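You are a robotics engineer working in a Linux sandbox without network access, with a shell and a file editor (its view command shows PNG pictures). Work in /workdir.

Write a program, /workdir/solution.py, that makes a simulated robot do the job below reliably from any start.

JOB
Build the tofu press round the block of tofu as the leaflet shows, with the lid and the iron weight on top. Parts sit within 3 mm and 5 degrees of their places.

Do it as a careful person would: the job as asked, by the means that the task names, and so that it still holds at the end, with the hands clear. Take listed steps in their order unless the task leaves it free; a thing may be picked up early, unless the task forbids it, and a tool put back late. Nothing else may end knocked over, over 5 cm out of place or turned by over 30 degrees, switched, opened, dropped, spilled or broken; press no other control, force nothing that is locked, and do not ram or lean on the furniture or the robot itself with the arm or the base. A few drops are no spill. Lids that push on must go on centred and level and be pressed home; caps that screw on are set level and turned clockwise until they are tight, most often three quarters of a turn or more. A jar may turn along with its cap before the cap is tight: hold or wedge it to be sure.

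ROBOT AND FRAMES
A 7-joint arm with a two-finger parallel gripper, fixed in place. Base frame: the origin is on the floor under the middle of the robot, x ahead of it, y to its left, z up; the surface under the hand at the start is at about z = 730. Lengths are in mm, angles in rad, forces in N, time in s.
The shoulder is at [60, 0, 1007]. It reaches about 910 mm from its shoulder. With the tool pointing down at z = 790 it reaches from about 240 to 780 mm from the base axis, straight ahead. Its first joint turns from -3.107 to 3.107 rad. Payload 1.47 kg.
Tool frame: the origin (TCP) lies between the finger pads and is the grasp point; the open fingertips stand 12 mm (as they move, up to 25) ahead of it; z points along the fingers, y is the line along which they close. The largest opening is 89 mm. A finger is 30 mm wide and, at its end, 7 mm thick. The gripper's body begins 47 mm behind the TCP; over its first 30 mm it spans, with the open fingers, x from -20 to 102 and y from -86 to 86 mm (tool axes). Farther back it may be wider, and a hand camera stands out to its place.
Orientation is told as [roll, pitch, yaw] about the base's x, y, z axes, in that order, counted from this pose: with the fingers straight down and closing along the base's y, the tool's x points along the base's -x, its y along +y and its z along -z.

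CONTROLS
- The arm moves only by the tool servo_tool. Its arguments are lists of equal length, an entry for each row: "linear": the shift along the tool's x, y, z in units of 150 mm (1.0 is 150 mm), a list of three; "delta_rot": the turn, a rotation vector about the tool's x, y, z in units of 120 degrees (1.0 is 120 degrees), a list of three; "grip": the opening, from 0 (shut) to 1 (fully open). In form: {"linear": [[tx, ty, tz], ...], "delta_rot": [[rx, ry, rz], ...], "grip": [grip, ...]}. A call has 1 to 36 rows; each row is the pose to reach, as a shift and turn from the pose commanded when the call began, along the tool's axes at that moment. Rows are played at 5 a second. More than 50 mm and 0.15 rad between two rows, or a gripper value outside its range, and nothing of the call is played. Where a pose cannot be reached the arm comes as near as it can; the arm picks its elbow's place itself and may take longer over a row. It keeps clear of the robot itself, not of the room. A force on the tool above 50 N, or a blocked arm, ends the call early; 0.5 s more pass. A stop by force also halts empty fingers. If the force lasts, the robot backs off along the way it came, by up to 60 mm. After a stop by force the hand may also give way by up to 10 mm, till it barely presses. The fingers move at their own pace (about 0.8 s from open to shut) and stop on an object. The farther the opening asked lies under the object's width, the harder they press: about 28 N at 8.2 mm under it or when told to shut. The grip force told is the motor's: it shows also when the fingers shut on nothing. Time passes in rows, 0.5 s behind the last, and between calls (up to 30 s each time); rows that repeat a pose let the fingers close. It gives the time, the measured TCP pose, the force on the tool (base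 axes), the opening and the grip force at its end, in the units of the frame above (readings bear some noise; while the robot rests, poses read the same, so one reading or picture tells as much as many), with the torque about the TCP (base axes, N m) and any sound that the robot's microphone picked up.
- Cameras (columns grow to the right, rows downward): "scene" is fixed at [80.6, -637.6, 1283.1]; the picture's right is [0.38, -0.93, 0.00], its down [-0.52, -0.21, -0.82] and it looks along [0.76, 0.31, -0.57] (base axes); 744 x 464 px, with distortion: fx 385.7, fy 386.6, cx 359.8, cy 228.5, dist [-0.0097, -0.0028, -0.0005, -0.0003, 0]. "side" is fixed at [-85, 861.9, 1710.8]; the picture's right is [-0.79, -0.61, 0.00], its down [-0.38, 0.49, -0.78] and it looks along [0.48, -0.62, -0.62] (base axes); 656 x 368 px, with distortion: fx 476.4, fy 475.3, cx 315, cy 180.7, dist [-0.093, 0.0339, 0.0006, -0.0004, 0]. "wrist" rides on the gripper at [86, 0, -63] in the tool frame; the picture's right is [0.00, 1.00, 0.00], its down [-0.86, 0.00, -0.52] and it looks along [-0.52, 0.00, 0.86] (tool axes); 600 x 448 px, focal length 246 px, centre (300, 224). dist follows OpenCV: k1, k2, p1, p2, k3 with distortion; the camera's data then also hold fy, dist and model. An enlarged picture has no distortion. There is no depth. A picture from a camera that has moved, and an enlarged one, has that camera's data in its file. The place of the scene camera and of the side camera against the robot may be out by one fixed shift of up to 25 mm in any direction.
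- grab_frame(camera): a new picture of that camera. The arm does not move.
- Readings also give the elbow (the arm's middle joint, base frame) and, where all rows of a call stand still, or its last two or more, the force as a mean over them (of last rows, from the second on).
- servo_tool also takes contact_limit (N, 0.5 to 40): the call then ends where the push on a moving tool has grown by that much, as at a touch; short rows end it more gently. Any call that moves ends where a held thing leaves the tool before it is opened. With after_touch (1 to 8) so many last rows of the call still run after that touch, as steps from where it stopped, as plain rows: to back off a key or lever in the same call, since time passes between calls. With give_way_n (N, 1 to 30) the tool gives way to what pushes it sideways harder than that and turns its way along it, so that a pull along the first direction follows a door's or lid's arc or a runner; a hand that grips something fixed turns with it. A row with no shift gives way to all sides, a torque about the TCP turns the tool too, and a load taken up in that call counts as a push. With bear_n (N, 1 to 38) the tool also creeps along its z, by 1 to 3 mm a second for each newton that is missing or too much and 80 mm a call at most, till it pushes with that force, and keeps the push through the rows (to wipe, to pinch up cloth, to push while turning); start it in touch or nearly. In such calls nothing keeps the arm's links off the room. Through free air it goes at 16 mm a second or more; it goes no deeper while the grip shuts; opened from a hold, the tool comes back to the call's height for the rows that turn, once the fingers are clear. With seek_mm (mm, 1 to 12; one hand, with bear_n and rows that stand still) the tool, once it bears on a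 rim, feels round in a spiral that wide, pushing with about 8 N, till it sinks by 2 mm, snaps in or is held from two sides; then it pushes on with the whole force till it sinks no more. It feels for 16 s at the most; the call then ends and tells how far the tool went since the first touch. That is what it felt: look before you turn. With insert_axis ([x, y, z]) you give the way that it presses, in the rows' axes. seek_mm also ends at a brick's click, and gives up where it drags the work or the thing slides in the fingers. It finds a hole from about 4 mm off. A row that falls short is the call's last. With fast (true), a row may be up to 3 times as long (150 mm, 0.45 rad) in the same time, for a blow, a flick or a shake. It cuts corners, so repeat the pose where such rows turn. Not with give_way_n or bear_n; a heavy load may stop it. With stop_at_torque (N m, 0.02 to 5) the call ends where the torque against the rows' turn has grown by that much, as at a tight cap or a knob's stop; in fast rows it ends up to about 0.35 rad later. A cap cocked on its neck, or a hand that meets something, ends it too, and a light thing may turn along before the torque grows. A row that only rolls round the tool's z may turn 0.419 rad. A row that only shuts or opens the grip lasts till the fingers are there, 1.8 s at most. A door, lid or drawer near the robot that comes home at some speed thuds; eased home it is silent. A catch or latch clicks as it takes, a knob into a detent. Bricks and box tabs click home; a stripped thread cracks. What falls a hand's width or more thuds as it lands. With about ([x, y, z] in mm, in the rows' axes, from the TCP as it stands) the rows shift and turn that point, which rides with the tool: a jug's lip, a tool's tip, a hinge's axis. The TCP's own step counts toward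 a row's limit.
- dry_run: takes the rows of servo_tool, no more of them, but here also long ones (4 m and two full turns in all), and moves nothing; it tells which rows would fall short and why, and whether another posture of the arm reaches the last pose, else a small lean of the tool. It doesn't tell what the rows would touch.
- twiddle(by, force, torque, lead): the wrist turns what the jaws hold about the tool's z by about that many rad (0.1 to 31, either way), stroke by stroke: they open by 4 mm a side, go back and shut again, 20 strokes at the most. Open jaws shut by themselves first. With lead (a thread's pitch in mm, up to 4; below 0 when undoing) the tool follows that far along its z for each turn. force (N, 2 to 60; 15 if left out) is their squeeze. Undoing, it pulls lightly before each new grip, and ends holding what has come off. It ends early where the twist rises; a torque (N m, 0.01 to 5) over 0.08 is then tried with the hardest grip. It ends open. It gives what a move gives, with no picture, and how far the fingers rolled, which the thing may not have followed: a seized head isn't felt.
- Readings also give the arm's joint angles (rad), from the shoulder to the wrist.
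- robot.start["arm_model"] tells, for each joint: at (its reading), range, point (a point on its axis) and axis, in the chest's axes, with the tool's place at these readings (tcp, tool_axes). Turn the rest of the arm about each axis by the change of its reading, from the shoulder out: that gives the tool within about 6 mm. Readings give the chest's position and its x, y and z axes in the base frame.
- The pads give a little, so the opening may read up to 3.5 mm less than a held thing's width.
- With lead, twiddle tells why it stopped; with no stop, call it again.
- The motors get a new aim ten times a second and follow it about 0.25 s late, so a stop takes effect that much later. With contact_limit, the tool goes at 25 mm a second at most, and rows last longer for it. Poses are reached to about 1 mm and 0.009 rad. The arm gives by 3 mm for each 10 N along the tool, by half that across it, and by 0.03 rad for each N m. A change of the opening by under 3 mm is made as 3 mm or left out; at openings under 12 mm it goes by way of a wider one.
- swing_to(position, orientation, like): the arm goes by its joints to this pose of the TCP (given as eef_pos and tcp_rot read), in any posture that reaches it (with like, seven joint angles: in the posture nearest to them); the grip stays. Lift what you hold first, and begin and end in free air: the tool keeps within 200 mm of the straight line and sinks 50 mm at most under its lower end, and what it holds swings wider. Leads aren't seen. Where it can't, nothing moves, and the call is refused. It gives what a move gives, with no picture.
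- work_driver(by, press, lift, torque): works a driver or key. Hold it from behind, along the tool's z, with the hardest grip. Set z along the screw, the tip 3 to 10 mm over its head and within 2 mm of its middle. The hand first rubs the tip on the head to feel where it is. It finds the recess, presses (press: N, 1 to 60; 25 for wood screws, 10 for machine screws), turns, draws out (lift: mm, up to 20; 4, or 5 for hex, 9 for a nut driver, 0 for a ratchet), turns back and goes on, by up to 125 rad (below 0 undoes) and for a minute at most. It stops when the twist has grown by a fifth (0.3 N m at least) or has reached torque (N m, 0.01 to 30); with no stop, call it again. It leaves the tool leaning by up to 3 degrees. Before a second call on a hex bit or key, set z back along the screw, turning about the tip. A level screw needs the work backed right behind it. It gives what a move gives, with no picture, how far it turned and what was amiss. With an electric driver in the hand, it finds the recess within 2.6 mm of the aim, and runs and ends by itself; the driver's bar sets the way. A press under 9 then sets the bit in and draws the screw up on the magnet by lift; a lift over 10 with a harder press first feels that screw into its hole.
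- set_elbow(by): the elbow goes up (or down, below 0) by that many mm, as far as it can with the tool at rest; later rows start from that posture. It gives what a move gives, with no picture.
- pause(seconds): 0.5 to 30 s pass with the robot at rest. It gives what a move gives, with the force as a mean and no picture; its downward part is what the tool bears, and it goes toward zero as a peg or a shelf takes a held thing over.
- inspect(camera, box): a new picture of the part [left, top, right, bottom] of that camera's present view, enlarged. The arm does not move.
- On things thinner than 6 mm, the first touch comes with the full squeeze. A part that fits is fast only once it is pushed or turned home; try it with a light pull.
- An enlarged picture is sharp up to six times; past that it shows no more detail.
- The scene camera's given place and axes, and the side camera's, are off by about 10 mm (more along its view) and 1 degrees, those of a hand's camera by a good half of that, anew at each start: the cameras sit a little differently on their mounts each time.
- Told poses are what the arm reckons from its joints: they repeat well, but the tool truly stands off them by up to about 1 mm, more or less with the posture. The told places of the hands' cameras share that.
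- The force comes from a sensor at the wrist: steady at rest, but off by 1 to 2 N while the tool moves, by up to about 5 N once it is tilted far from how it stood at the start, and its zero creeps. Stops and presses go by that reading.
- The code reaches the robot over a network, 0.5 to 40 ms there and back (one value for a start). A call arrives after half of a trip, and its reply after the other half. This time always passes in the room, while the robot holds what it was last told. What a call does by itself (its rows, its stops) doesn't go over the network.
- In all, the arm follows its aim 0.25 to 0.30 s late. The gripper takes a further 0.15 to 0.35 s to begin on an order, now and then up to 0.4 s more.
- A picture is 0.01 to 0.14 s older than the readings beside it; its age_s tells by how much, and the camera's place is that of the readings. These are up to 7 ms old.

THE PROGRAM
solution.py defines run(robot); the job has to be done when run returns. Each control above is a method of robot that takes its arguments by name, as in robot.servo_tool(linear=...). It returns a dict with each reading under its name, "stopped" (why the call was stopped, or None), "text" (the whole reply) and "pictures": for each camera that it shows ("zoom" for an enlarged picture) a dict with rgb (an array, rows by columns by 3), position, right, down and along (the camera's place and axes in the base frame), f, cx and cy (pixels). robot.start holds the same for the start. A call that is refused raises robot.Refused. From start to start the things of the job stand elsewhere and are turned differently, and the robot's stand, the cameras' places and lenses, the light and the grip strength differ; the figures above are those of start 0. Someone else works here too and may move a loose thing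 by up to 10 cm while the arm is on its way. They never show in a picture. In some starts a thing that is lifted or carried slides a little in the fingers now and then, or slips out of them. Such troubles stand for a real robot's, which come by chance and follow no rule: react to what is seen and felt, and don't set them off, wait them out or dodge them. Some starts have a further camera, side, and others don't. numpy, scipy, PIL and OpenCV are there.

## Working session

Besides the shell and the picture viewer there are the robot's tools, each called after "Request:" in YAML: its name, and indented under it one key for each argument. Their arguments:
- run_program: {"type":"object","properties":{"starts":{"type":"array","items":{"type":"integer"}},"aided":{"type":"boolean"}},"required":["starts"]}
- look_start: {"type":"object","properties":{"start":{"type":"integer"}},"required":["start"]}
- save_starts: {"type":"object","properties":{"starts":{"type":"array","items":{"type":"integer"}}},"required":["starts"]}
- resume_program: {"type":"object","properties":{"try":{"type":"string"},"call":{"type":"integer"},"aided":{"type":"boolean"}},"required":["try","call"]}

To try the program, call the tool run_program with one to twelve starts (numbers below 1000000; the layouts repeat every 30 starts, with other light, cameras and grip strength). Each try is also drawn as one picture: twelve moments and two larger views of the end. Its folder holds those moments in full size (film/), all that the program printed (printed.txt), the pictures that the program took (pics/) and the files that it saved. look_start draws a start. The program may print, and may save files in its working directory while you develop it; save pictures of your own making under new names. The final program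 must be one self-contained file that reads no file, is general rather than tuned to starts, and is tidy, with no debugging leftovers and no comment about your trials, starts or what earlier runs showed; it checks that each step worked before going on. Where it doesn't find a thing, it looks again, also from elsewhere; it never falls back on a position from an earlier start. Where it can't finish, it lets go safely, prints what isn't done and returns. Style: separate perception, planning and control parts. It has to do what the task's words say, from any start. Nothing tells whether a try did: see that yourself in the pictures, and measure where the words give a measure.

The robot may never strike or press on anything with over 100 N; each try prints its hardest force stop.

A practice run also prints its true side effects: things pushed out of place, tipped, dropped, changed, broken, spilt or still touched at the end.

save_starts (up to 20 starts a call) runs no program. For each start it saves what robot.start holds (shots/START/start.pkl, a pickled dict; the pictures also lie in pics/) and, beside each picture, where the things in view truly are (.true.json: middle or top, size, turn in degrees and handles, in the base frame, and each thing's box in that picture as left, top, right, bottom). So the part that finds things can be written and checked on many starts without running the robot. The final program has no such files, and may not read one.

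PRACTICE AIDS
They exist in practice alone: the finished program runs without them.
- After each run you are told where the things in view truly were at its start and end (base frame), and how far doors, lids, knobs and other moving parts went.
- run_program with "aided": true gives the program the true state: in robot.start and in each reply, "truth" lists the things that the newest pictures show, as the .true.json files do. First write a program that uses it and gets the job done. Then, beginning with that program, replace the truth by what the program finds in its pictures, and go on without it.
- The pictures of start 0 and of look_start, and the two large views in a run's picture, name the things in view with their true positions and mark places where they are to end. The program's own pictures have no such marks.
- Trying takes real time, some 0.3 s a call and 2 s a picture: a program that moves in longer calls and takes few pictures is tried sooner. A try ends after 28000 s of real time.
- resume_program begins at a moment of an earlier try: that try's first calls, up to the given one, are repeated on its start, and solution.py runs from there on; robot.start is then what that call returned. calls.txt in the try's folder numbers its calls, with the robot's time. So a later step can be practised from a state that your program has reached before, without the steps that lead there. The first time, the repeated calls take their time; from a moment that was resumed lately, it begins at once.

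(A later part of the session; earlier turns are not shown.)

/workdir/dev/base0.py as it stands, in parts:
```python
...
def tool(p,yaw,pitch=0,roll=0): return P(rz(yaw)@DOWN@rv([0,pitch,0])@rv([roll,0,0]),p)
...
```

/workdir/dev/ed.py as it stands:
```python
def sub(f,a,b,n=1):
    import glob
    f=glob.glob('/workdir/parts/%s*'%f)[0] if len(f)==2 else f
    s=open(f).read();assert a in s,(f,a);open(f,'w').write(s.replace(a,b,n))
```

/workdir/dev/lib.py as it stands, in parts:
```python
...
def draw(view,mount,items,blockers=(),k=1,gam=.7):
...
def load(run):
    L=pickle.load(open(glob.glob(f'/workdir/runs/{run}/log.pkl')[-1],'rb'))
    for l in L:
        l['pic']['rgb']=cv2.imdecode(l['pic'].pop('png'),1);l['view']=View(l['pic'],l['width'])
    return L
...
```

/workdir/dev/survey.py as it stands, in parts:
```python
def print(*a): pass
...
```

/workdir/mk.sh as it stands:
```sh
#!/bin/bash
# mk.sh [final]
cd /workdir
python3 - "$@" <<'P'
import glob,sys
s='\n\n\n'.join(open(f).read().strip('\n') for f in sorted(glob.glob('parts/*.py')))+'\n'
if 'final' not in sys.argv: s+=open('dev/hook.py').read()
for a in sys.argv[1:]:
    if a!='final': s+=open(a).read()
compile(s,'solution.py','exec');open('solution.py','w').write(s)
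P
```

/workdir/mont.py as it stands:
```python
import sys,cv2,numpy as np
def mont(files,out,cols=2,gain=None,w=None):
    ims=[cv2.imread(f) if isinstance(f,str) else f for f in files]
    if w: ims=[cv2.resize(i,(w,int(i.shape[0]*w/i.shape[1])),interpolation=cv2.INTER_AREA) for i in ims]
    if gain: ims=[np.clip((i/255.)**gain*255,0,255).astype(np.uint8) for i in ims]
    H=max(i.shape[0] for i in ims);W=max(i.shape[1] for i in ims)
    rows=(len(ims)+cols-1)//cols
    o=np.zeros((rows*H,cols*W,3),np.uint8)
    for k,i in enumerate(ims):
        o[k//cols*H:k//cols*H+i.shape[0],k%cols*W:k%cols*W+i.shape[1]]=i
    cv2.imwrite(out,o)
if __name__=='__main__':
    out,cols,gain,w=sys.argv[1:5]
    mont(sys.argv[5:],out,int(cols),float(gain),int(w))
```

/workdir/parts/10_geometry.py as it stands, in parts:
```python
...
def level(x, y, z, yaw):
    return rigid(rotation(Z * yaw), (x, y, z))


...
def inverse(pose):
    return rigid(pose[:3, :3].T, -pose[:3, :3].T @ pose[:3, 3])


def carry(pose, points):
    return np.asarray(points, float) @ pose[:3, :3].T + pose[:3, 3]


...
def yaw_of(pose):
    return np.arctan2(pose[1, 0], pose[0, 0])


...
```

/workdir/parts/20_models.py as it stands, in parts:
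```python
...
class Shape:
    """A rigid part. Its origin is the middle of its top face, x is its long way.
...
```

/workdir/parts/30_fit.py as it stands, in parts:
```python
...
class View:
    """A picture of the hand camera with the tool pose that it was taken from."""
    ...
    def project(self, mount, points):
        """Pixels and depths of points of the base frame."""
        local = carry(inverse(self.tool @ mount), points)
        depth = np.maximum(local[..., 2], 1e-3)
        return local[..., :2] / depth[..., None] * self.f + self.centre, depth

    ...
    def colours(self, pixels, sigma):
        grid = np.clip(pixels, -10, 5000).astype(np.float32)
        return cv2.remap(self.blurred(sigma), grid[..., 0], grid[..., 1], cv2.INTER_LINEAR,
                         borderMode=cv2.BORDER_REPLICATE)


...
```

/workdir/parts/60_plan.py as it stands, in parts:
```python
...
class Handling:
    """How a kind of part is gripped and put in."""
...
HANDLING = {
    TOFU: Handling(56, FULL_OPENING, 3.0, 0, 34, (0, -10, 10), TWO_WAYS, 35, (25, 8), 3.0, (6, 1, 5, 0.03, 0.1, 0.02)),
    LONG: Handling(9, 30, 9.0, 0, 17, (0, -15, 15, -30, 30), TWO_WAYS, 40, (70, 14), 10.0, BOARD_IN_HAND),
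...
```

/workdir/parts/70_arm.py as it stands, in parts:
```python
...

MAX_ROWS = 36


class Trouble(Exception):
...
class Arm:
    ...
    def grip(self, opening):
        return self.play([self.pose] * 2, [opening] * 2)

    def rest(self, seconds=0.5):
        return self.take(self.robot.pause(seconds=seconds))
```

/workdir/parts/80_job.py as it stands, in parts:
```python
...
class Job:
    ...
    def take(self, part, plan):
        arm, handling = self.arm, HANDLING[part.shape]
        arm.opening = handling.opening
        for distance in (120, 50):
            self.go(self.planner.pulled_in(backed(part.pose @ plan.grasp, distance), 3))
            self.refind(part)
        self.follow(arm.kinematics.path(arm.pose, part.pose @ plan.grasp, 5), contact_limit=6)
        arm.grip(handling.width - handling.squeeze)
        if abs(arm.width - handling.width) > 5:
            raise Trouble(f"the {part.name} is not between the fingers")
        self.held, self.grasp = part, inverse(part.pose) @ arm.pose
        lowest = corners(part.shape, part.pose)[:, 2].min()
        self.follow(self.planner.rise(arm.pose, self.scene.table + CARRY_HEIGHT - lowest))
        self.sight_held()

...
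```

Request:
resume_program:
  try: "007_start0"
  call: 28

```text
start 0: the program ran to its end; ended at 81 s after 10 calls; force stops 0; side effects: press tofu broken; picture: runs/009_start0/film.png
truly, at the start (base frame, mm): grooved stone slab middle [660.0, 30.0, 743.0], turned 66.0 degrees; firm tofu block middle [387.0, 31.0, 754.0], turned -17.0 degrees; long mould board middle [658.0, 294.0, 777.0], turned -121.0 degrees; short mould board middle [569.0, 347.0, 773.0], turned -121.0 degrees; long mould board middle [703.0, 268.0, 777.0], turned -121.0 degrees; short mould board middle [613.0, 320.0, 773.0], turned -121.0 degrees; pressing lid middle [682.0, -251.0, 765.0], turned -84.0 degrees; iron ring weight middle [601.0, -315.0, 745.0], turned 179.0 degrees; blue tofu plate middle [555.0, -190.0, 734.0], turned -90.0 degrees
truly, at the end (base frame, mm): grooved stone slab middle [660.0, 30.0, 743.0], turned 66.0 degrees; firm tofu block middle [387.0, 31.0, 754.0], turned -17.0 degrees; long mould board middle [658.0, 294.0, 777.0], turned -121.0 degrees; short mould board middle [569.0, 347.0, 773.0], turned -121.0 degrees; long mould board middle [703.0, 268.0, 777.0], turned -121.0 degrees; short mould board middle [613.0, 320.0, 773.0], turned -121.0 degrees; pressing lid middle [682.0, -251.0, 765.0], turned -84.0 degrees; iron ring weight middle [601.0, -315.0, 745.0], turned 179.0 degrees; blue tofu plate middle [555.0, -190.0, 734.0], turned -90.0 degrees; board holder middle [636.0, 307.0, 740.0], turned -121.0 degrees
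52 52.9 2.3 [-0.3, 1.6, 2.0] None
49 50.3 4.4 [-0.9, -0.4, 1.5] None
46 47.6 6.1 [-0.8, -0.2, 1.9] None
43 46.1 8.8 [0.7, 0.1, 0.0] None
40 43.5 12.3 [0.5, 0.2, -0.4] None
37 41.1 15.3 [-3.4, 1.6, 9.8] None
34 39.6 17.2 [-2.0, 2.0, 5.8] None
80 80.1 0.1 [0.0, 0.1, -0.2] None
```

```bash
cd /workdir && cat > solution.py <<'E'
def run(robot):
    def g(o,n=3):
        r=robot.servo_tool(linear=[[0,0,0]]*n,delta_rot=[[0,0,0]]*n,grip=[o/88.8]*n);print(o,r['width'],r['grasp_force'],r['ft_force'],r['stopped']);return r
    W=43
    g(W,2);g(W,6)
    r=robot.servo_tool(linear=[[0,0,-i*8/150] for i in range(1,6)],delta_rot=[[0,0,0]]*5,grip=[W/88.8]*5)
    print(r['eef_pos'],[t for t in robot.grab_frame(camera='wrist')['truth'] if 'firm' in t['name']])
    g(W,30);robot.pause(seconds=30)
    print([t for t in robot.grab_frame(camera='wrist')['truth'] if 'firm' in t['name']])
    r=robot.servo_tool(linear=[[0,0,i*7.8/150] for i in range(1,6)],delta_rot=[[0,0,0]]*5,grip=[W/88.8]*5)
    g(80)
    r=robot.servo_tool(linear=[[0,0,-i*18/150] for i in range(1,6)],delta_rot=[[0,0,0]]*5,grip=[80/88.8]*5)
    robot.grab_frame(camera='wrist')
E
```

```text
(no output)
```

Request:
resume_program:
  try: "007_start0"
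  call: 28
  aided: true

```text
start 0: the program ran to its end; ended at 111 s after 11 calls; force stops 0; side effects: none; picture: runs/010_start0/film.png
truly, at the start (base frame, mm): grooved stone slab middle [660.0, 30.0, 743.0], turned 66.0 degrees; firm tofu block middle [387.0, 31.0, 754.0], turned -17.0 degrees; long mould board middle [658.0, 294.0, 777.0], turned -121.0 degrees; short mould board middle [569.0, 347.0, 773.0], turned -121.0 degrees; long mould board middle [703.0, 268.0, 777.0], turned -121.0 degrees; short mould board middle [613.0, 320.0, 773.0], turned -121.0 degrees; pressing lid middle [682.0, -251.0, 765.0], turned -84.0 degrees; iron ring weight middle [601.0, -315.0, 745.0], turned 179.0 degrees; blue tofu plate middle [555.0, -190.0, 734.0], turned -90.0 degrees
truly, at the end (base frame, mm): grooved stone slab middle [660.0, 30.0, 743.0], turned 66.0 degrees; firm tofu block middle [386.0, 30.0, 754.0], turned -17.0 degrees; long mould board middle [658.0, 294.0, 777.0], turned -121.0 degrees; short mould board middle [569.0, 347.0, 773.0], turned -121.0 degrees; long mould board middle [703.0, 268.0, 777.0], turned -121.0 degrees; short mould board middle [613.0, 320.0, 773.0], turned -121.0 degrees; pressing lid middle [682.0, -251.0, 765.0], turned -84.0 degrees; iron ring weight middle [601.0, -315.0, 745.0], turned 179.0 degrees; blue tofu plate middle [555.0, -190.0, 734.0], turned -90.0 degrees; board holder middle [636.0, 307.0, 740.0], turned -121.0 degrees
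43 46.1 9.1 [-2.4, 0.1, 5.0] None
43 46.1 9.4 [-1.6, -0.4, 0.9] None
[386.2, 30.5, 805.0] [{'name': 'firm tofu block', 'centre': [386.0, 30.0, 794.0], 'size': [110.0, 56.0, 48.0], 'yaw': -17.0, 'tilt': 1, 'foot_top_z': [770.0, 819.0]}]
43 46.1 8.5 [-0.2, 0.0, -3.5] None
[{'name': 'firm tofu block', 'centre': [386.0, 31.0, 794.0], 'size': [110.0, 56.0, 48.0], 'yaw': -17.0, 'tilt': 1, 'foot_top_z': [769.0, 818.0]}]
80 80.1 0.0 [-0.2, 0.3, -0.4] None
```

```bash
cd /workdir && python3 - <<'E'
exec(open('dev/ed.py').read())
sub('60',"Handling(56, FULL_OPENING, 3.0,","Handling(56, FULL_OPENING, 5.5,")
sub('70','''    def rest(self''','''    def grip_softly(self, opening):
        """Shuts step by step until a soft thing is held, well below the force that dents it."""
        for step in range(3):
            self.grip(opening - GRIP_STEP * step)
            if self.reading["grasp_force"] >= SOFT_GRIP:
                break

    def rest(self''')
sub('70','MAX_ROWS = 36\n','MAX_ROWS = 36\nGRIP_STEP, SOFT_GRIP = 3.05, 3.9\n')
sub('80','''        arm.grip(handling.width - handling.squeeze)
        if abs(arm.width - handling.width) > 5:''','''        (arm.grip_softly if part.shape is TOFU else arm.grip)(handling.width - handling.squeeze)
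        if abs(arm.width - handling.width) > 12:''')
E
./mk.sh
```

```text
(no output)
```

Request:
run_program:
  starts: [0]
  aided: true

```text
start 0: the program ran to its end; ended at 140 s after 96 calls; force stops 0; side effects: press tofu broken; press side1 is still touched; picture: runs/011_start0/film.png
truly, at the start (base frame, mm): grooved stone slab middle [660.0, 30.0, 743.0], turned 66.0 degrees; firm tofu block middle [387.0, 31.0, 754.0], turned -17.0 degrees; long mould board middle [658.0, 294.0, 777.0], turned -121.0 degrees; short mould board middle [569.0, 347.0, 773.0], turned -121.0 degrees; long mould board middle [703.0, 268.0, 777.0], turned -121.0 degrees; short mould board middle [613.0, 320.0, 773.0], turned -121.0 degrees; pressing lid middle [682.0, -251.0, 765.0], turned -84.0 degrees; iron ring weight middle [601.0, -315.0, 745.0], turned 179.0 degrees; blue tofu plate middle [555.0, -190.0, 734.0], turned -90.0 degrees
truly, at the end (base frame, mm): grooved stone slab middle [660.0, 30.0, 743.0], turned 66.0 degrees; firm tofu block middle [656.0, 32.0, 777.0], turned 66.0 degrees; long mould board middle [693.0, 15.0, 787.0], turned -114.0 degrees; short mould board middle [569.0, 347.0, 773.0], turned -121.0 degrees; long mould board middle [628.0, 44.0, 838.0], turned -114.0 degrees; short mould board middle [613.0, 320.0, 773.0], turned -121.0 degrees; pressing lid middle [682.0, -251.0, 765.0], turned -84.0 degrees; iron ring weight middle [601.0, -315.0, 745.0], turned 179.0 degrees; blue tofu plate middle [555.0, -190.0, 734.0], turned -90.0 degrees; board holder middle [636.0, 307.0, 740.0], turned -121.0 degrees; leaflet middle [926.0, -17.0, 863.0], turned -90.0 degrees
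Not done: a move was stopped: stopped in row 11: the force on the tool changed by as much as was asked; the commanded pose now lies on the row's line, as far along as the tool got
! Trouble in put a move was stopped: stopped in row 11: the force on the tool changed by as much as was asked;
```

```bash
cd /workdir && sed -n '/^> take/,$p' runs/011_start0/log.txt | cut -c1-200 | sed 's/stopped in row \([0-9]*\): the force on the tool changed.*got/TOUCH\1/'
```

```text
> take tofu grasp (0.00 0.00 -12.42 | 0.00 0.00 0.00)
   #24 servo rows 20  t57.9 pos [388.   32.2 883.3] F [ 0.1 -0.3  0. ] w 88.4 gf 0.0   err (0.13 -0.60 0.93 | 0.24 -0.07 0.12)
  fit43 track tofu sc 0.93 n 74 [387.43 31.85 777.00] yaw 163.26 tilt 0.30 d (-0.86 -0.14 0.43 | -0.42 0.40 -0.03) true [387.0, 31.0, 754.0] -17.0 top 778.0
   #26 servo rows 5  t59.5 pos [387.6  31.  814.1] F [-0.1  0.1 -0.2] w 88.4 gf 0.1   err (0.27 0.23 0.53 | -0.17 0.04 -0.02)
  fit44 track tofu sc 0.86 n 92 [387.40 32.05 776.19] yaw 163.23 tilt 0.45 d (0.08 -0.18 -0.81 | 0.39 -0.14 -0.03) true [387.0, 31.0, 754.0] -17.0 top 778.0
   #28 servo rows 13 {'contact_limit': 6} t62.7 pos [387.3  31.5 764.4] F [ 0.   0.  -0.3] w 88.4 gf 0.0   err (0.13 0.07 -0.59 | 0.21 0.18 -0.06)
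   #29 servo rows 2  t64.2 pos [387.4  31.4 764.8] F [-0.9 -0.7  1.7] w 51.7 gf 3.2   err (0.12 0.07 -0.40 | -0.11 -0.00 0.11)
   #30 servo rows 2  t65.6 pos [387.6  31.5 764.9] F [-0.7  0.2  1.4] w 48.5 gf 5.3   err (0.16 -0.15 -0.10 | -0.00 -0.06 -0.11)
   #31 servo rows 11  t68.3 pos [386.9  31.9 884.8] F [-0.2 -0.1 -3.2] w 48.5 gf 5.0   err (-0.78 -0.18 0.43 | -0.17 -0.17 -0.00)
  fit45 track tofu sc 0.37 n 61 [387.51 30.90 893.30] yaw 161.11 tilt 3.59 d (-1.22 1.26 -2.79 | 0.16 -3.00 -2.09) true [386.0, 32.0, 870.0] -17.0 top 894.0
> put tofu grasp (0.00 0.00 -12.42 | 0.00 0.00 0.00)
   #33 servo rows 16  t72.2 pos [659.3  29.4 845.9] F [ 0.5 -0.2 -3.5] w 48.5 gf 4.9   err (-0.52 1.07 -0.71 | -0.13 0.02 0.12)
   #34 servo rows 8 {'contact_limit': 5.0} t74.3 pos [658.4  30.6 820.8] F [ 0.   0.1 -3.2] w 48.5 gf 4.9   err (0.26 -0.21 -0.57 | -0.11 0.02 -0.17)
  fit46 track tofu sc 0.80 n 63 [661.08 29.61 828.42] yaw -111.56 tilt 2.93 d (0.56 1.81 -1.20 | 0.07 2.90 2.18) true [659.0, 31.0, 806.0] 68.0 top 833.0
  fit47 track_press press sc 0.88 n 67 [659.31 31.44 755.74] yaw 66.08 tilt 0.13 d (0.63 0.78 -0.30 | -0.04 0.13 -0.01) true [660.0, 30.0, 743.0] 66.0 top 756.0
   #37 servo rows 3 {'contact_limit': 5.0} t75.6 pos [656.9  32.2 821.1] F [ 0.2 -0.3 -3.3] w 48.5 gf 4.6   err (-0.13 0.25 0.06 | 0.12 0.09 0.07)
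  fit48 track tofu sc 0.78 n 63 [659.67 31.05 829.56] yaw -114.18 tilt 1.01 d (0.06 0.22 0.89 | -0.26 0.84 -0.18) true [657.0, 31.0, 806.0] 66.0 top 831.0
  fit49 track_press press sc 0.89 n 84 [659.18 31.64 755.58] yaw 66.05 tilt 0.14 d (0.13 0.20 -0.16 | -0.04 0.13 -0.03) true [660.0, 30.0, 743.0] 66.0 top 756.0
   #40 servo rows 3 {'contact_limit': 5.0} t76.9 pos [656.5  32.9 820. ] F [ 0.3  0.  -3.1] w 48.5 gf 5.0   err (0.32 0.16 0.06 | 0.28 0.12 0.23)
  fit50 track tofu sc 0.78 n 63 [659.52 31.94 828.61] yaw -114.31 tilt 0.38 d (-0.12 -0.02 0.11 | 0.03 0.16 -0.13) true [656.0, 32.0, 805.0] 66.0 top 829.0
  fit51 track_press press sc 0.89 n 84 [659.39 31.56 755.58] yaw 66.12 tilt 0.16 d (0.01 -0.23 0.01 | 0.00 0.16 0.07) true [660.0, 30.0, 743.0] 66.0 top 756.0
   #43 servo rows 6 {'contact_limit': 5.0} t78.8 pos [656.6  32.5 802.5] F [ 0.   0.2 -3.1] w 48.5 gf 4.9   err (0.08 0.25 0.38 | -0.09 0.00 -0.17)
  fit52 track tofu sc 0.73 n 63 [659.21 31.63 810.29] yaw -113.46 tilt 1.14 d (0.09 -0.43 -0.91 | 0.11 -1.12 0.26) true [656.0, 31.0, 788.0] 66.0 top 813.0
  fit53 track_press press sc 0.85 n 51 [659.37 31.36 755.64] yaw 66.15 tilt 0.19 d (-0.19 -0.06 0.06 | -0.01 0.19 0.03) true [660.0, 30.0, 743.0] 66.0 top 756.0
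   #46 servo rows 3 {'contact_limit': 5.0} t80.0 pos [656.5  32.7 804.6] F [-0.2 -0.1 -3.4] w 48.5 gf 4.8   err (0.28 -0.33 -0.63 | -0.09 0.00 -0.34)
  fit54 track tofu sc 0.75 n 63 [658.98 31.44 811.89] yaw -113.43 tilt 0.27 d (0.38 -0.05 -0.39 | 0.16 -0.13 0.08) true [656.0, 32.0, 789.0] 66.0 top 814.0
  fit55 track_press press sc 0.85 n 51 [659.50 31.31 755.83] yaw 66.17 tilt 0.17 d (0.01 -0.13 0.19 | -0.01 0.17 0.03) true [660.0, 30.0, 743.0] 66.0 top 756.0
   #49 servo rows 10 {'contact_limit': 3.0} t82.7 pos [657.3  32.  796. ] F [ 0.2 -0.1 -3.1] w 48.5 gf 5.1   err (-0.12 0.49 -0.02 | -0.26 -0.07 0.08)
   #50 servo rows 2  t84.3 pos [657.2  31.9 795.8] F [ 0.   0.  -0.2] w 68.3 gf 0.0   err (-0.13 -0.05 0.20 | 0.40 0.29 -0.00)
   #51 servo rows 6  t86.0 pos [656.6  31.8 865.8] F [ 0.   0.1 -0.2] w 68.3 gf 0.1   err (-0.34 -0.51 -0.00 | -0.06 -0.00 -0.00)
  fit56 track tofu sc 0.99 n 81 [656.52 32.81 802.64] yaw -114.04 tilt 0.39 d (-0.17 -3.33 -1.19 | 0.39 -0.05 -0.21) true [657.0, 31.0, 780.0] 66.0 top 804.0
> take long board grasp (0.00 0.00 7.82 | 0.00 0.00 0.00)
   #53 servo rows 12  t89.3 pos [658.3 294.9 941.1] F [-0.2  0.1 -0.2] w 30.4 gf 0.0   err (0.64 0.35 1.23 | -0.25 -0.31 0.05)
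  fit57 track long board sc 0.90 n 124 [658.18 295.78 814.07] yaw -120.68 tilt 1.51 d (-0.89 -0.05 -0.39 | 0.04 -1.51 -0.11) true [658.0, 294.0, 777.0] -121.0 top 816.0
   #55 servo rows 5  t91.0 pos [658.8 296.6 871.6] F [-0.1  0.1 -0.3] w 30.4 gf 0.1   err (-0.07 -0.02 0.29 | 0.36 0.28 -0.06)
  fit58 track long board sc 0.87 n 117 [658.20 296.21 814.61] yaw -120.61 tilt 1.61 d (-0.37 -0.20 0.55 | 1.42 0.83 0.06) true [658.0, 294.0, 777.0] -121.0 top 816.0
   #57 servo rows 12 {'contact_limit': 6} t94.1 pos [659.1 295.7 822.9] F [ 0.   0.1 -0.2] w 30.4 gf 0.0   err (0.37 1.06 -0.47 | 0.00 0.02 0.01)
   #58 servo rows 2  t95.6 pos [658.9 295.7 823. ] F [-1.1  0.8  0.2] w 9.2 gf 27.9   err (-0.10 -0.17 -0.10 | 0.00 -0.17 -0.00)
   #59 servo rows 10  t98.2 pos [657.8 295.9 935.2] F [ 0.  -0.1 -1. ] w 8.8 gf 28.5   err (-0.38 -1.06 0.30 | -0.17 -0.00 0.00)
  fit59 track long board sc 0.76 n 83 [657.04 295.63 926.65] yaw -120.57 tilt 1.57 d (0.71 0.32 -0.18 | -0.07 0.78 0.01) true [658.0, 294.0, 889.0] -121.0 top 928.0
> put long board grasp (0.00 0.00 7.82 | 0.00 0.00 0.00)
   #61 servo rows 12  t101.2 pos [693.5  16.3 928.9] F [-0.3  0.1 -0.8] w 8.8 gf 27.4   err (-0.97 -0.06 -0.07 | 0.15 -0.18 0.30)
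   #62 servo rows 8 {'contact_limit': 12.0} t103.3 pos [694.6  17.6 904. ] F [-0.3  0.4 -0.8] w 8.8 gf 27.7   err (0.66 0.42 -0.19 | -0.26 0.23 -0.22)
  fit60 track long board sc 0.85 n 84 [692.94 16.93 896.17] yaw -113.63 tilt 0.24 d (0.34 -0.56 0.17 | -0.06 -0.08 -0.03) true [694.0, 16.0, 858.0] -114.0 top 897.0
  fit61 track_press press sc 0.85 n 127 [659.14 31.02 755.59] yaw 66.10 tilt 0.15 d (-0.42 0.21 -0.23 | 0.09 0.12 -0.07) true [660.0, 30.0, 743.0] 66.0 top 756.0
   #65 servo rows 3 {'contact_limit': 12.0} t104.8 pos [694.2  17.9 903.3] F [ 0.1  0.  -0.9] w 8.8 gf 27.7   err (1.17 0.11 0.25 | 0.09 -0.19 0.22)
  fit62 track long board sc 0.87 n 84 [692.99 17.35 895.29] yaw -114.16 tilt 0.28 d (-0.07 -0.11 -0.04 | 0.02 -0.08 -0.04) true [693.0, 16.0, 857.0] -114.0 top 897.0
  fit63 track_press press sc 0.87 n 126 [659.83 30.93 755.86] yaw 66.08 tilt 0.09 d (0.20 -0.67 0.26 | 0.06 0.07 -0.02) true [660.0, 30.0, 743.0] 66.0 top 756.0
   #68 servo rows 3 {'contact_limit': 12.0} t106.1 pos [694.1  15.6 903.5] F [ 0.   0.2 -0.7] w 8.8 gf 27.6   err (-1.12 0.20 0.31 | 0.02 0.44 -0.25)
  fit64 track long board sc 0.86 n 84 [693.08 14.99 895.44] yaw -113.61 tilt 0.45 d (0.02 0.16 -0.12 | -0.04 0.00 0.07) true [694.0, 14.0, 858.0] -114.0 top 897.0
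  fit65 track_press press sc 0.86 n 127 [659.63 31.01 755.55] yaw 66.06 tilt 0.06 d (-0.00 0.21 -0.31 | 0.04 0.04 -0.02) true [660.0, 30.0, 743.0] 66.0 top 756.0
   #71 servo rows 14 {'contact_limit': 12.0} t109.5 pos [694.1  16.6 848.1] F [-0.3  0.1 -0.7] w 8.8 gf 27.9   err (-0.20 0.07 -0.51 | -0.14 0.03 0.24)
  fit66 track long board sc 0.87 n 84 [692.79 16.07 839.93] yaw -114.15 tilt 0.19 d (0.02 -0.21 -0.14 | 0.05 0.00 0.02) true [693.0, 15.0, 802.0] -114.0 top 841.0
  fit67 track_press press sc 0.82 n 121 [659.49 31.03 755.66] yaw 66.13 tilt 0.20 d (-0.04 0.14 0.11 | -0.01 0.19 0.07) true [660.0, 30.0, 743.0] 66.0 top 756.0
   #74 servo rows 19 {'contact_limit': 10.0} t114.0 pos [694.   16.8 833. ] F [-0.9 -0.4  1.3] w 8.8 gf 28.5   err (-0.07 -0.08 -0.92 | 0.00 0.04 0.02)
   #75 servo rows 2  t115.6 pos [693.7  16.9 832.3] F [ 0.1  0.4 -0.3] w 20.7 gf 0.1   err (-0.02 -0.32 0.70 | 0.00 0.00 0.00)
   #76 servo rows 6  t117.3 pos [693.5  17.  902.5] F [-0.2  0.  -0.5] w 21.2 gf 0.0   err (0.01 -0.22 -0.20 | 0.00 0.00 0.00)
  fit68 track long board sc 0.89 n 115 [692.51 15.32 823.36] yaw -113.89 tilt 0.76 d (1.01 0.05 -2.30 | -0.74 0.14 -0.03) true [693.0, 15.0, 787.0] -114.0 top 826.0
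> take long board grasp (0.00 0.00 7.82 | 0.00 0.00 0.00)
   #78 servo rows 11  t120.3 pos [700.9 267.2 942. ] F [ 0.1 -0.3  0.2] w 29.9 gf 0.1   err (0.11 0.18 0.36 | 0.02 -0.34 -0.46)
  fit69 track long board sc 0.90 n 124 [703.17 268.71 811.63] yaw -120.70 tilt 2.10 d (-0.46 0.46 -2.83 | 0.36 -2.07 -0.12) true [703.0, 267.0, 777.0] -121.0 top 816.0
   #80 servo rows 5  t122.0 pos [703.5 270.5 869.1] F [-0.1  0.1 -0.2] w 29.9 gf 0.0   err (0.13 -0.57 0.39 | -0.12 -0.09 0.15)
  fit70 track long board sc 0.90 n 126 [702.26 268.19 814.86] yaw -120.66 tilt 0.30 d (1.03 -0.49 3.20 | -0.44 2.36 0.03) true [703.0, 267.0, 777.0] -121.0 top 816.0
   #82 servo rows 12 {'contact_limit': 6} t125.0 pos [702.8 267.8 822.9] F [-0.2 -0.1 -0.4] w 29.9 gf 0.0   err (0.48 0.33 -0.10 | 0.07 -0.04 0.36)
   #83 servo rows 2  t126.5 pos [702.8 267.8 823. ] F [-0.4 -0.5  0.4] w 8.8 gf 28.3   err (0.00 -0.00 -0.10 | 0.00 0.00 0.00)
   #84 servo rows 10  t129.1 pos [702.  268.  934.3] F [-0.1  0.3 -0.9] w 8.8 gf 28.1   err (-0.24 -0.79 0.31 | 0.06 0.00 -0.00)
  fit71 track long board sc 0.76 n 86 [701.38 268.86 926.19] yaw -120.89 tilt 0.15 d (-0.36 -0.30 0.02 | 0.05 -0.16 -0.23) true [702.0, 268.0, 888.0] -121.0 top 927.0
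> put long board grasp (0.00 0.00 7.82 | 0.00 0.00 0.00)
   #86 servo rows 10  t131.9 pos [628.   43.9 928.8] F [ 0.2  0.1 -0.8] w 8.8 gf 27.8   err (-0.41 1.49 -0.09 | -0.20 0.08 -0.09)
   #87 servo rows 8 {'contact_limit': 12.0} t134.0 pos [627.2  45.  903. ] F [-0.5 -0.1 -0.7] w 8.8 gf 27.9   err (0.27 0.31 0.72 | -0.20 0.08 -0.09)
  fit72 track long board sc 0.87 n 86 [626.66 45.96 894.26] yaw -113.87 tilt 0.27 d (-0.09 0.09 -0.67 | 0.06 -0.08 -0.09) true [627.0, 45.0, 857.0] -114.0 top 896.0
  fit73 track_press press sc 0.81 n 209 [659.87 31.78 756.38] yaw 66.28 tilt 0.29 d (0.84 -0.04 0.72 | 0.26 0.13 0.14) true [660.0, 30.0, 743.0] 66.0 top 756.0
   #90 servo rows 3 {'contact_limit': 12.0} t135.3 pos [626.9  46.  905.7] F [-0.2 -0.1 -0.7] w 8.8 gf 28.3   err (0.35 -0.39 -1.00 | 0.43 0.01 0.10)
  fit74 track long board sc 0.86 n 85 [626.39 47.77 896.28] yaw -113.82 tilt 1.27 d (-0.82 -0.14 -1.11 | -0.01 -1.21 -0.01) true [626.0, 46.0, 860.0] -114.0 top 899.0
  fit75 track_press press sc 0.82 n 209 [659.67 31.49 756.31] yaw 66.24 tilt 0.34 d (-0.34 0.07 -0.07 | 0.32 0.10 -0.04) true [660.0, 30.0, 743.0] 66.0 top 756.0
   #93 servo rows 3 {'contact_limit': 12.0} t136.6 pos [626.   44.2 905.4] F [-0.2  0.2 -0.7] w 8.8 gf 28.0   err (-0.21 -0.42 0.37 | 0.07 -0.09 -0.03)
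  fit76 track long board sc 0.84 n 84 [626.09 45.94 895.91] yaw -113.79 tilt 0.29 d (0.08 0.38 -0.03 | 0.05 -0.19 -0.06) true [627.0, 45.0, 860.0] -114.0 top 900.0
  fit77 track_press press sc 0.80 n 218 [660.30 31.21 757.02] yaw 66.21 tilt 0.28 d (-0.01 -0.69 0.71 | 0.18 0.22 -0.03) true [660.0, 30.0, 743.0] 66.0 top 756.0
   #96 servo rows 13 {'contact_limit': 12.0} t139.5 pos [627.7  44.5 872.2] F [-0.2  0.4  0.1] w 8.8 gf 28.1 stopped in row 11: the force on the tool changed by as much as was asked; the commanded pos
! Trouble in put a move was stopped: TOUCH11
real 129.94367861747742
```

```bash
cd /workdir && cat >> dev/lib.py <<'E'
def load2(run):
    D=pickle.load(open(glob.glob(f'/workdir/runs/{run}/log.pkl')[-1],'rb'))
    for l in D['pics']:
        l['pic']['rgb']=cv2.imdecode(l['pic'].pop('png'),1);l['view']=View(l['pic'],l['width'])
    S={s.name:s for s in (SLAB,TOFU,LONG,SHORT,LID,RING,LEAFLET)}
    for f in D['fits']:
        f['V']=[D['pics'][i]['view'] for i in f['views']]
        if f['samples'] is None: f['shape']=S[f['name']]
        else: s=Shape(f['name'],1,1,1);s.samples=f['samples'];s.solids=f['solids'];f['shape']=s
    return D['pics'],D['fits']
E
cat > dev/sf.py <<'E'
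exec(open('/workdir/dev/lib.py').read())
P,F=load2(sys.argv[1]);ims=[]
for a in sys.argv[2:]:
    if a[0]=='p': ims.append(draw(P[int(a[1:])]['view'],None,[]));continue
    f=F[int(a.rstrip('r'))]
    for v in f['V'][:6]: ims.append(draw(v,f['mount'],[] if a[-1]=='r' else [(f['shape'],f['pose'])],f['blockers']))
mont(ims,'pics/sf.png',2 if len(ims)<5 else 3)
E
cat > lg <<'E'
#!/bin/bash
# lg run [from-pattern] [n]
sed -n "/${2:-^> take}/,\$p" /workdir/runs/$1/log.txt | sed 's/stopped in row \([0-9]*\): the force on the tool changed.*got/TOUCH\1/; s/{.contact_limit.: \([0-9.]*\)}/cl\1/; s/ servo rows / r/; s/; the commanded pose is now the measured one//' | head -n ${3:-1000} | cut -c1-210
E
chmod +x lg; python3 dev/sf.py 011_start0 54 55 66 68
```

```text
(no output)
```

View /workdir/pics/sf.png

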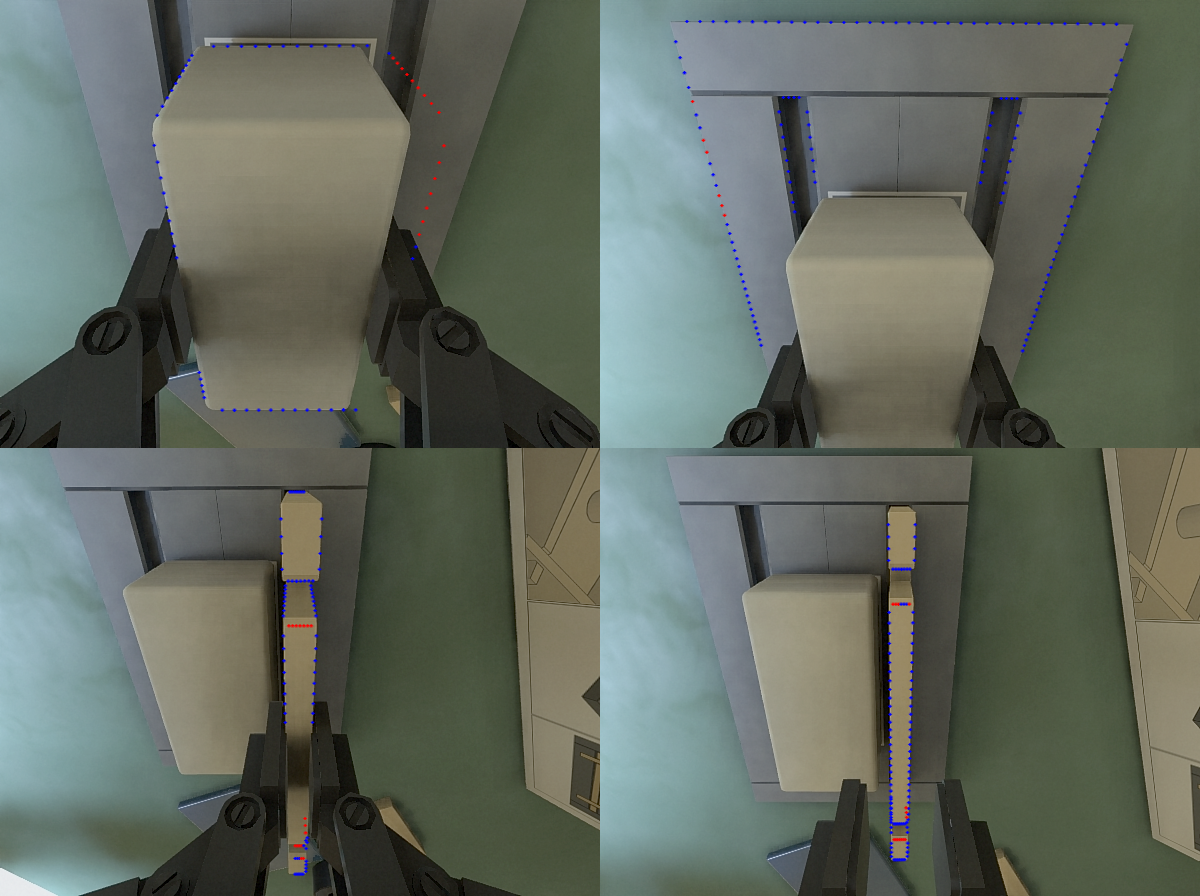

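```bash
cd /workdir && cat > dev/t10.py <<'E'
exec(open('/workdir/dev/lib.py').read())
P,F=load2('011_start0');ims=[]
for i,box in((66,(240,30,360,210)),(66,(240,330,360,448)),(68,(250,45,350,195)),(58,(240,20,360,200))):
    f=F[i];v=f['V'][0];k=5
    im=draw(v,f['mount'],[(f['shape'],f['pose'])],f['blockers'],k=k)
    ims.append(im[box[1]*k:box[3]*k,box[0]*k:box[2]*k])
    print(v.f,v.centre)
mont(ims,'pics/sf.png',4)
E
python3 dev/t10.py
```

```text
293.8 [293.5 215.7]
293.8 [293.5 215.7]
377.3 [295.7 283.3]
343.2 [291.8 264.7]
```

View /workdir/pics/sf.png

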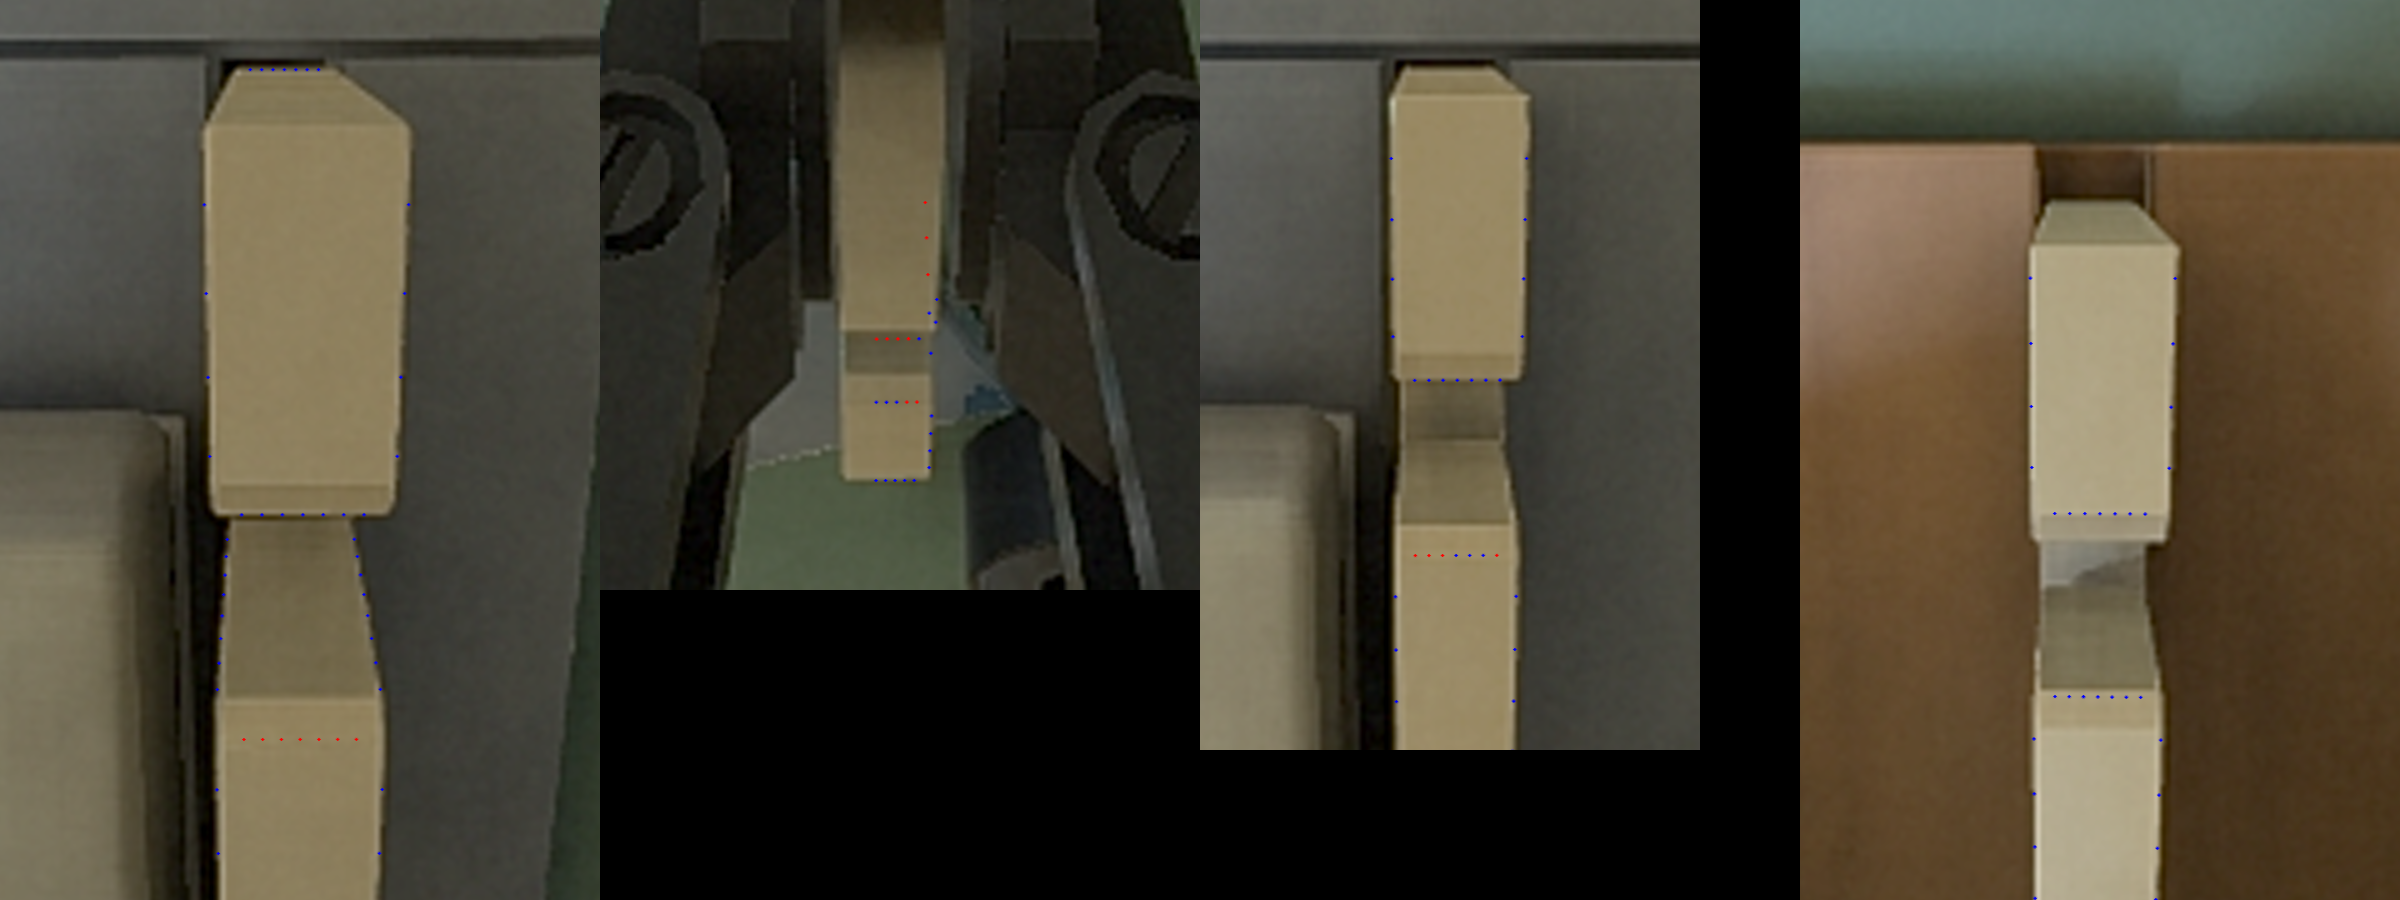

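```bash
cd /workdir && cat > dev/t10.py <<'E'
exec(open('/workdir/dev/lib.py').read())
P,F=load2('011_start0');ims=[]
for i,ztop in((58,816),(57,816),(68,826),(70,816),(66,841),(59,928)):
    f=F[i];v=f['V'][0];M=f['mount'];p=f['pose'];T=level(*p[:2,3],ztop,yaw_of(p))
    eye=carry(inverse(T),(v.tool@M)[:3,3])
    s=np.sign(eye[0]);xs=np.arange(100,-100,-.05)*s
    prof=np.mean([v.colours(v.project(M,carry(T,np.c_[xs,0*xs+y,0*xs]))[0][None],0.8)[0] for y in(-2,-1,0,1,2)],0)
    g=np.linalg.norm(ndimage.gaussian_filter1d(prof,4,axis=0,order=1),axis=1)*20
    pk=[(round(float(xs[k]*s),1),int(g[k])) for k in range(1,len(g)-1) if g[k]>g[k-1] and g[k]>=g[k+1] and g[k]>4]
    print(i,eye*[s,1,1],pk)
E
python3 dev/t10.py
```

```text
58 [ 89.703  -2.234 119.176] [(98.9, 4), (92.6, 25), (90.9, 18), (89.4, 39), (88.7, 27), (87.6, 13), (86.3, 139), (84.1, 88), (68.8, 46), (68.0, 5), (67.2, 55), (65.6, 35), (62.7, 18), (61.3, 6), (57.5, 92), (54.9, 32), (-55.6, 116), (-61.0, 4), (-64.4, 67), (-69.4, 33), (-84.4, 39)]
57 [ 87.19   -2.863 190.263] [(92.3, 31), (90.4, 18), (88.7, 36), (88.0, 21), (86.5, 8), (85.1, 166), (84.2, 59), (68.9, 22), (67.1, 42), (65.5, 5), (62.8, 39), (61.4, 10), (59.7, 9), (57.2, 79), (55.0, 40), (-56.2, 136), (-60.8, 5), (-63.5, 6), (-66.1, 81), (-69.6, 37), (-85.1, 50)]
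68 [ 90.379  -2.411 140.265] [(90.2, 5), (88.8, 68), (87.4, 156), (86.0, 47), (70.6, 32), (68.9, 71), (67.2, 9), (65.0, 32), (63.3, 12), (61.3, 4), (59.3, 73), (57.6, 5), (56.8, 11), (-53.0, 67), (-54.6, 6), (-58.1, 5), (-62.6, 46), (-66.4, 4), (-81.7, 61), (-99.2, 4)]
70 [ 92.231  -3.304 114.831] [(95.2, 17), (93.7, 15), (92.8, 20), (91.4, 26), (91.0, 15), (89.4, 11), (88.3, 115), (87.0, 21), (85.7, 65), (70.4, 30), (69.7, 5), (68.8, 80), (67.3, 27), (66.2, 13), (64.8, 15), (61.0, 6), (59.2, 77), (58.2, 8), (56.5, 19), (-53.5, 85), (-62.4, 57), (-67.4, 21), (-82.6, 50), (-84.6, 6)]
66 [89.418 -2.159 70.755] [(88.4, 59), (87.4, 125), (85.4, 33), (70.3, 38), (68.9, 84), (68.2, 8), (67.0, 10), (65.0, 5), (59.4, 57), (56.8, 6), (27.2, 4), (26.0, 5), (22.2, 5), (20.9, 7), (19.5, 7), (16.7, 14), (12.5, 4), (10.3, 4), (-10.8, 13), (-13.5, 10), (-52.7, 29), (-60.8, 22), (-66.6, 4), (-82.1, 33)]
59 [89.411 -3.893 70.493] [(93.5, 5), (90.8, 34), (90.3, 34), (89.4, 86), (87.4, 58), (86.3, 7), (85.4, 32), (70.3, 37), (68.9, 91), (67.6, 15), (63.1, 4), (61.1, 4), (59.5, 46), (56.6, 9), (29.4, 4), (27.3, 6), (25.1, 4), (23.3, 6), (22.0, 5), (18.1, 12), (16.0, 7), (15.2, 7), (12.3, 4), (-9.9, 15), (-19.9, 4), (-50.7, 5), (-52.6, 40), (-59.9, 19), (-66.6, 11), (-81.4, 12)]
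```

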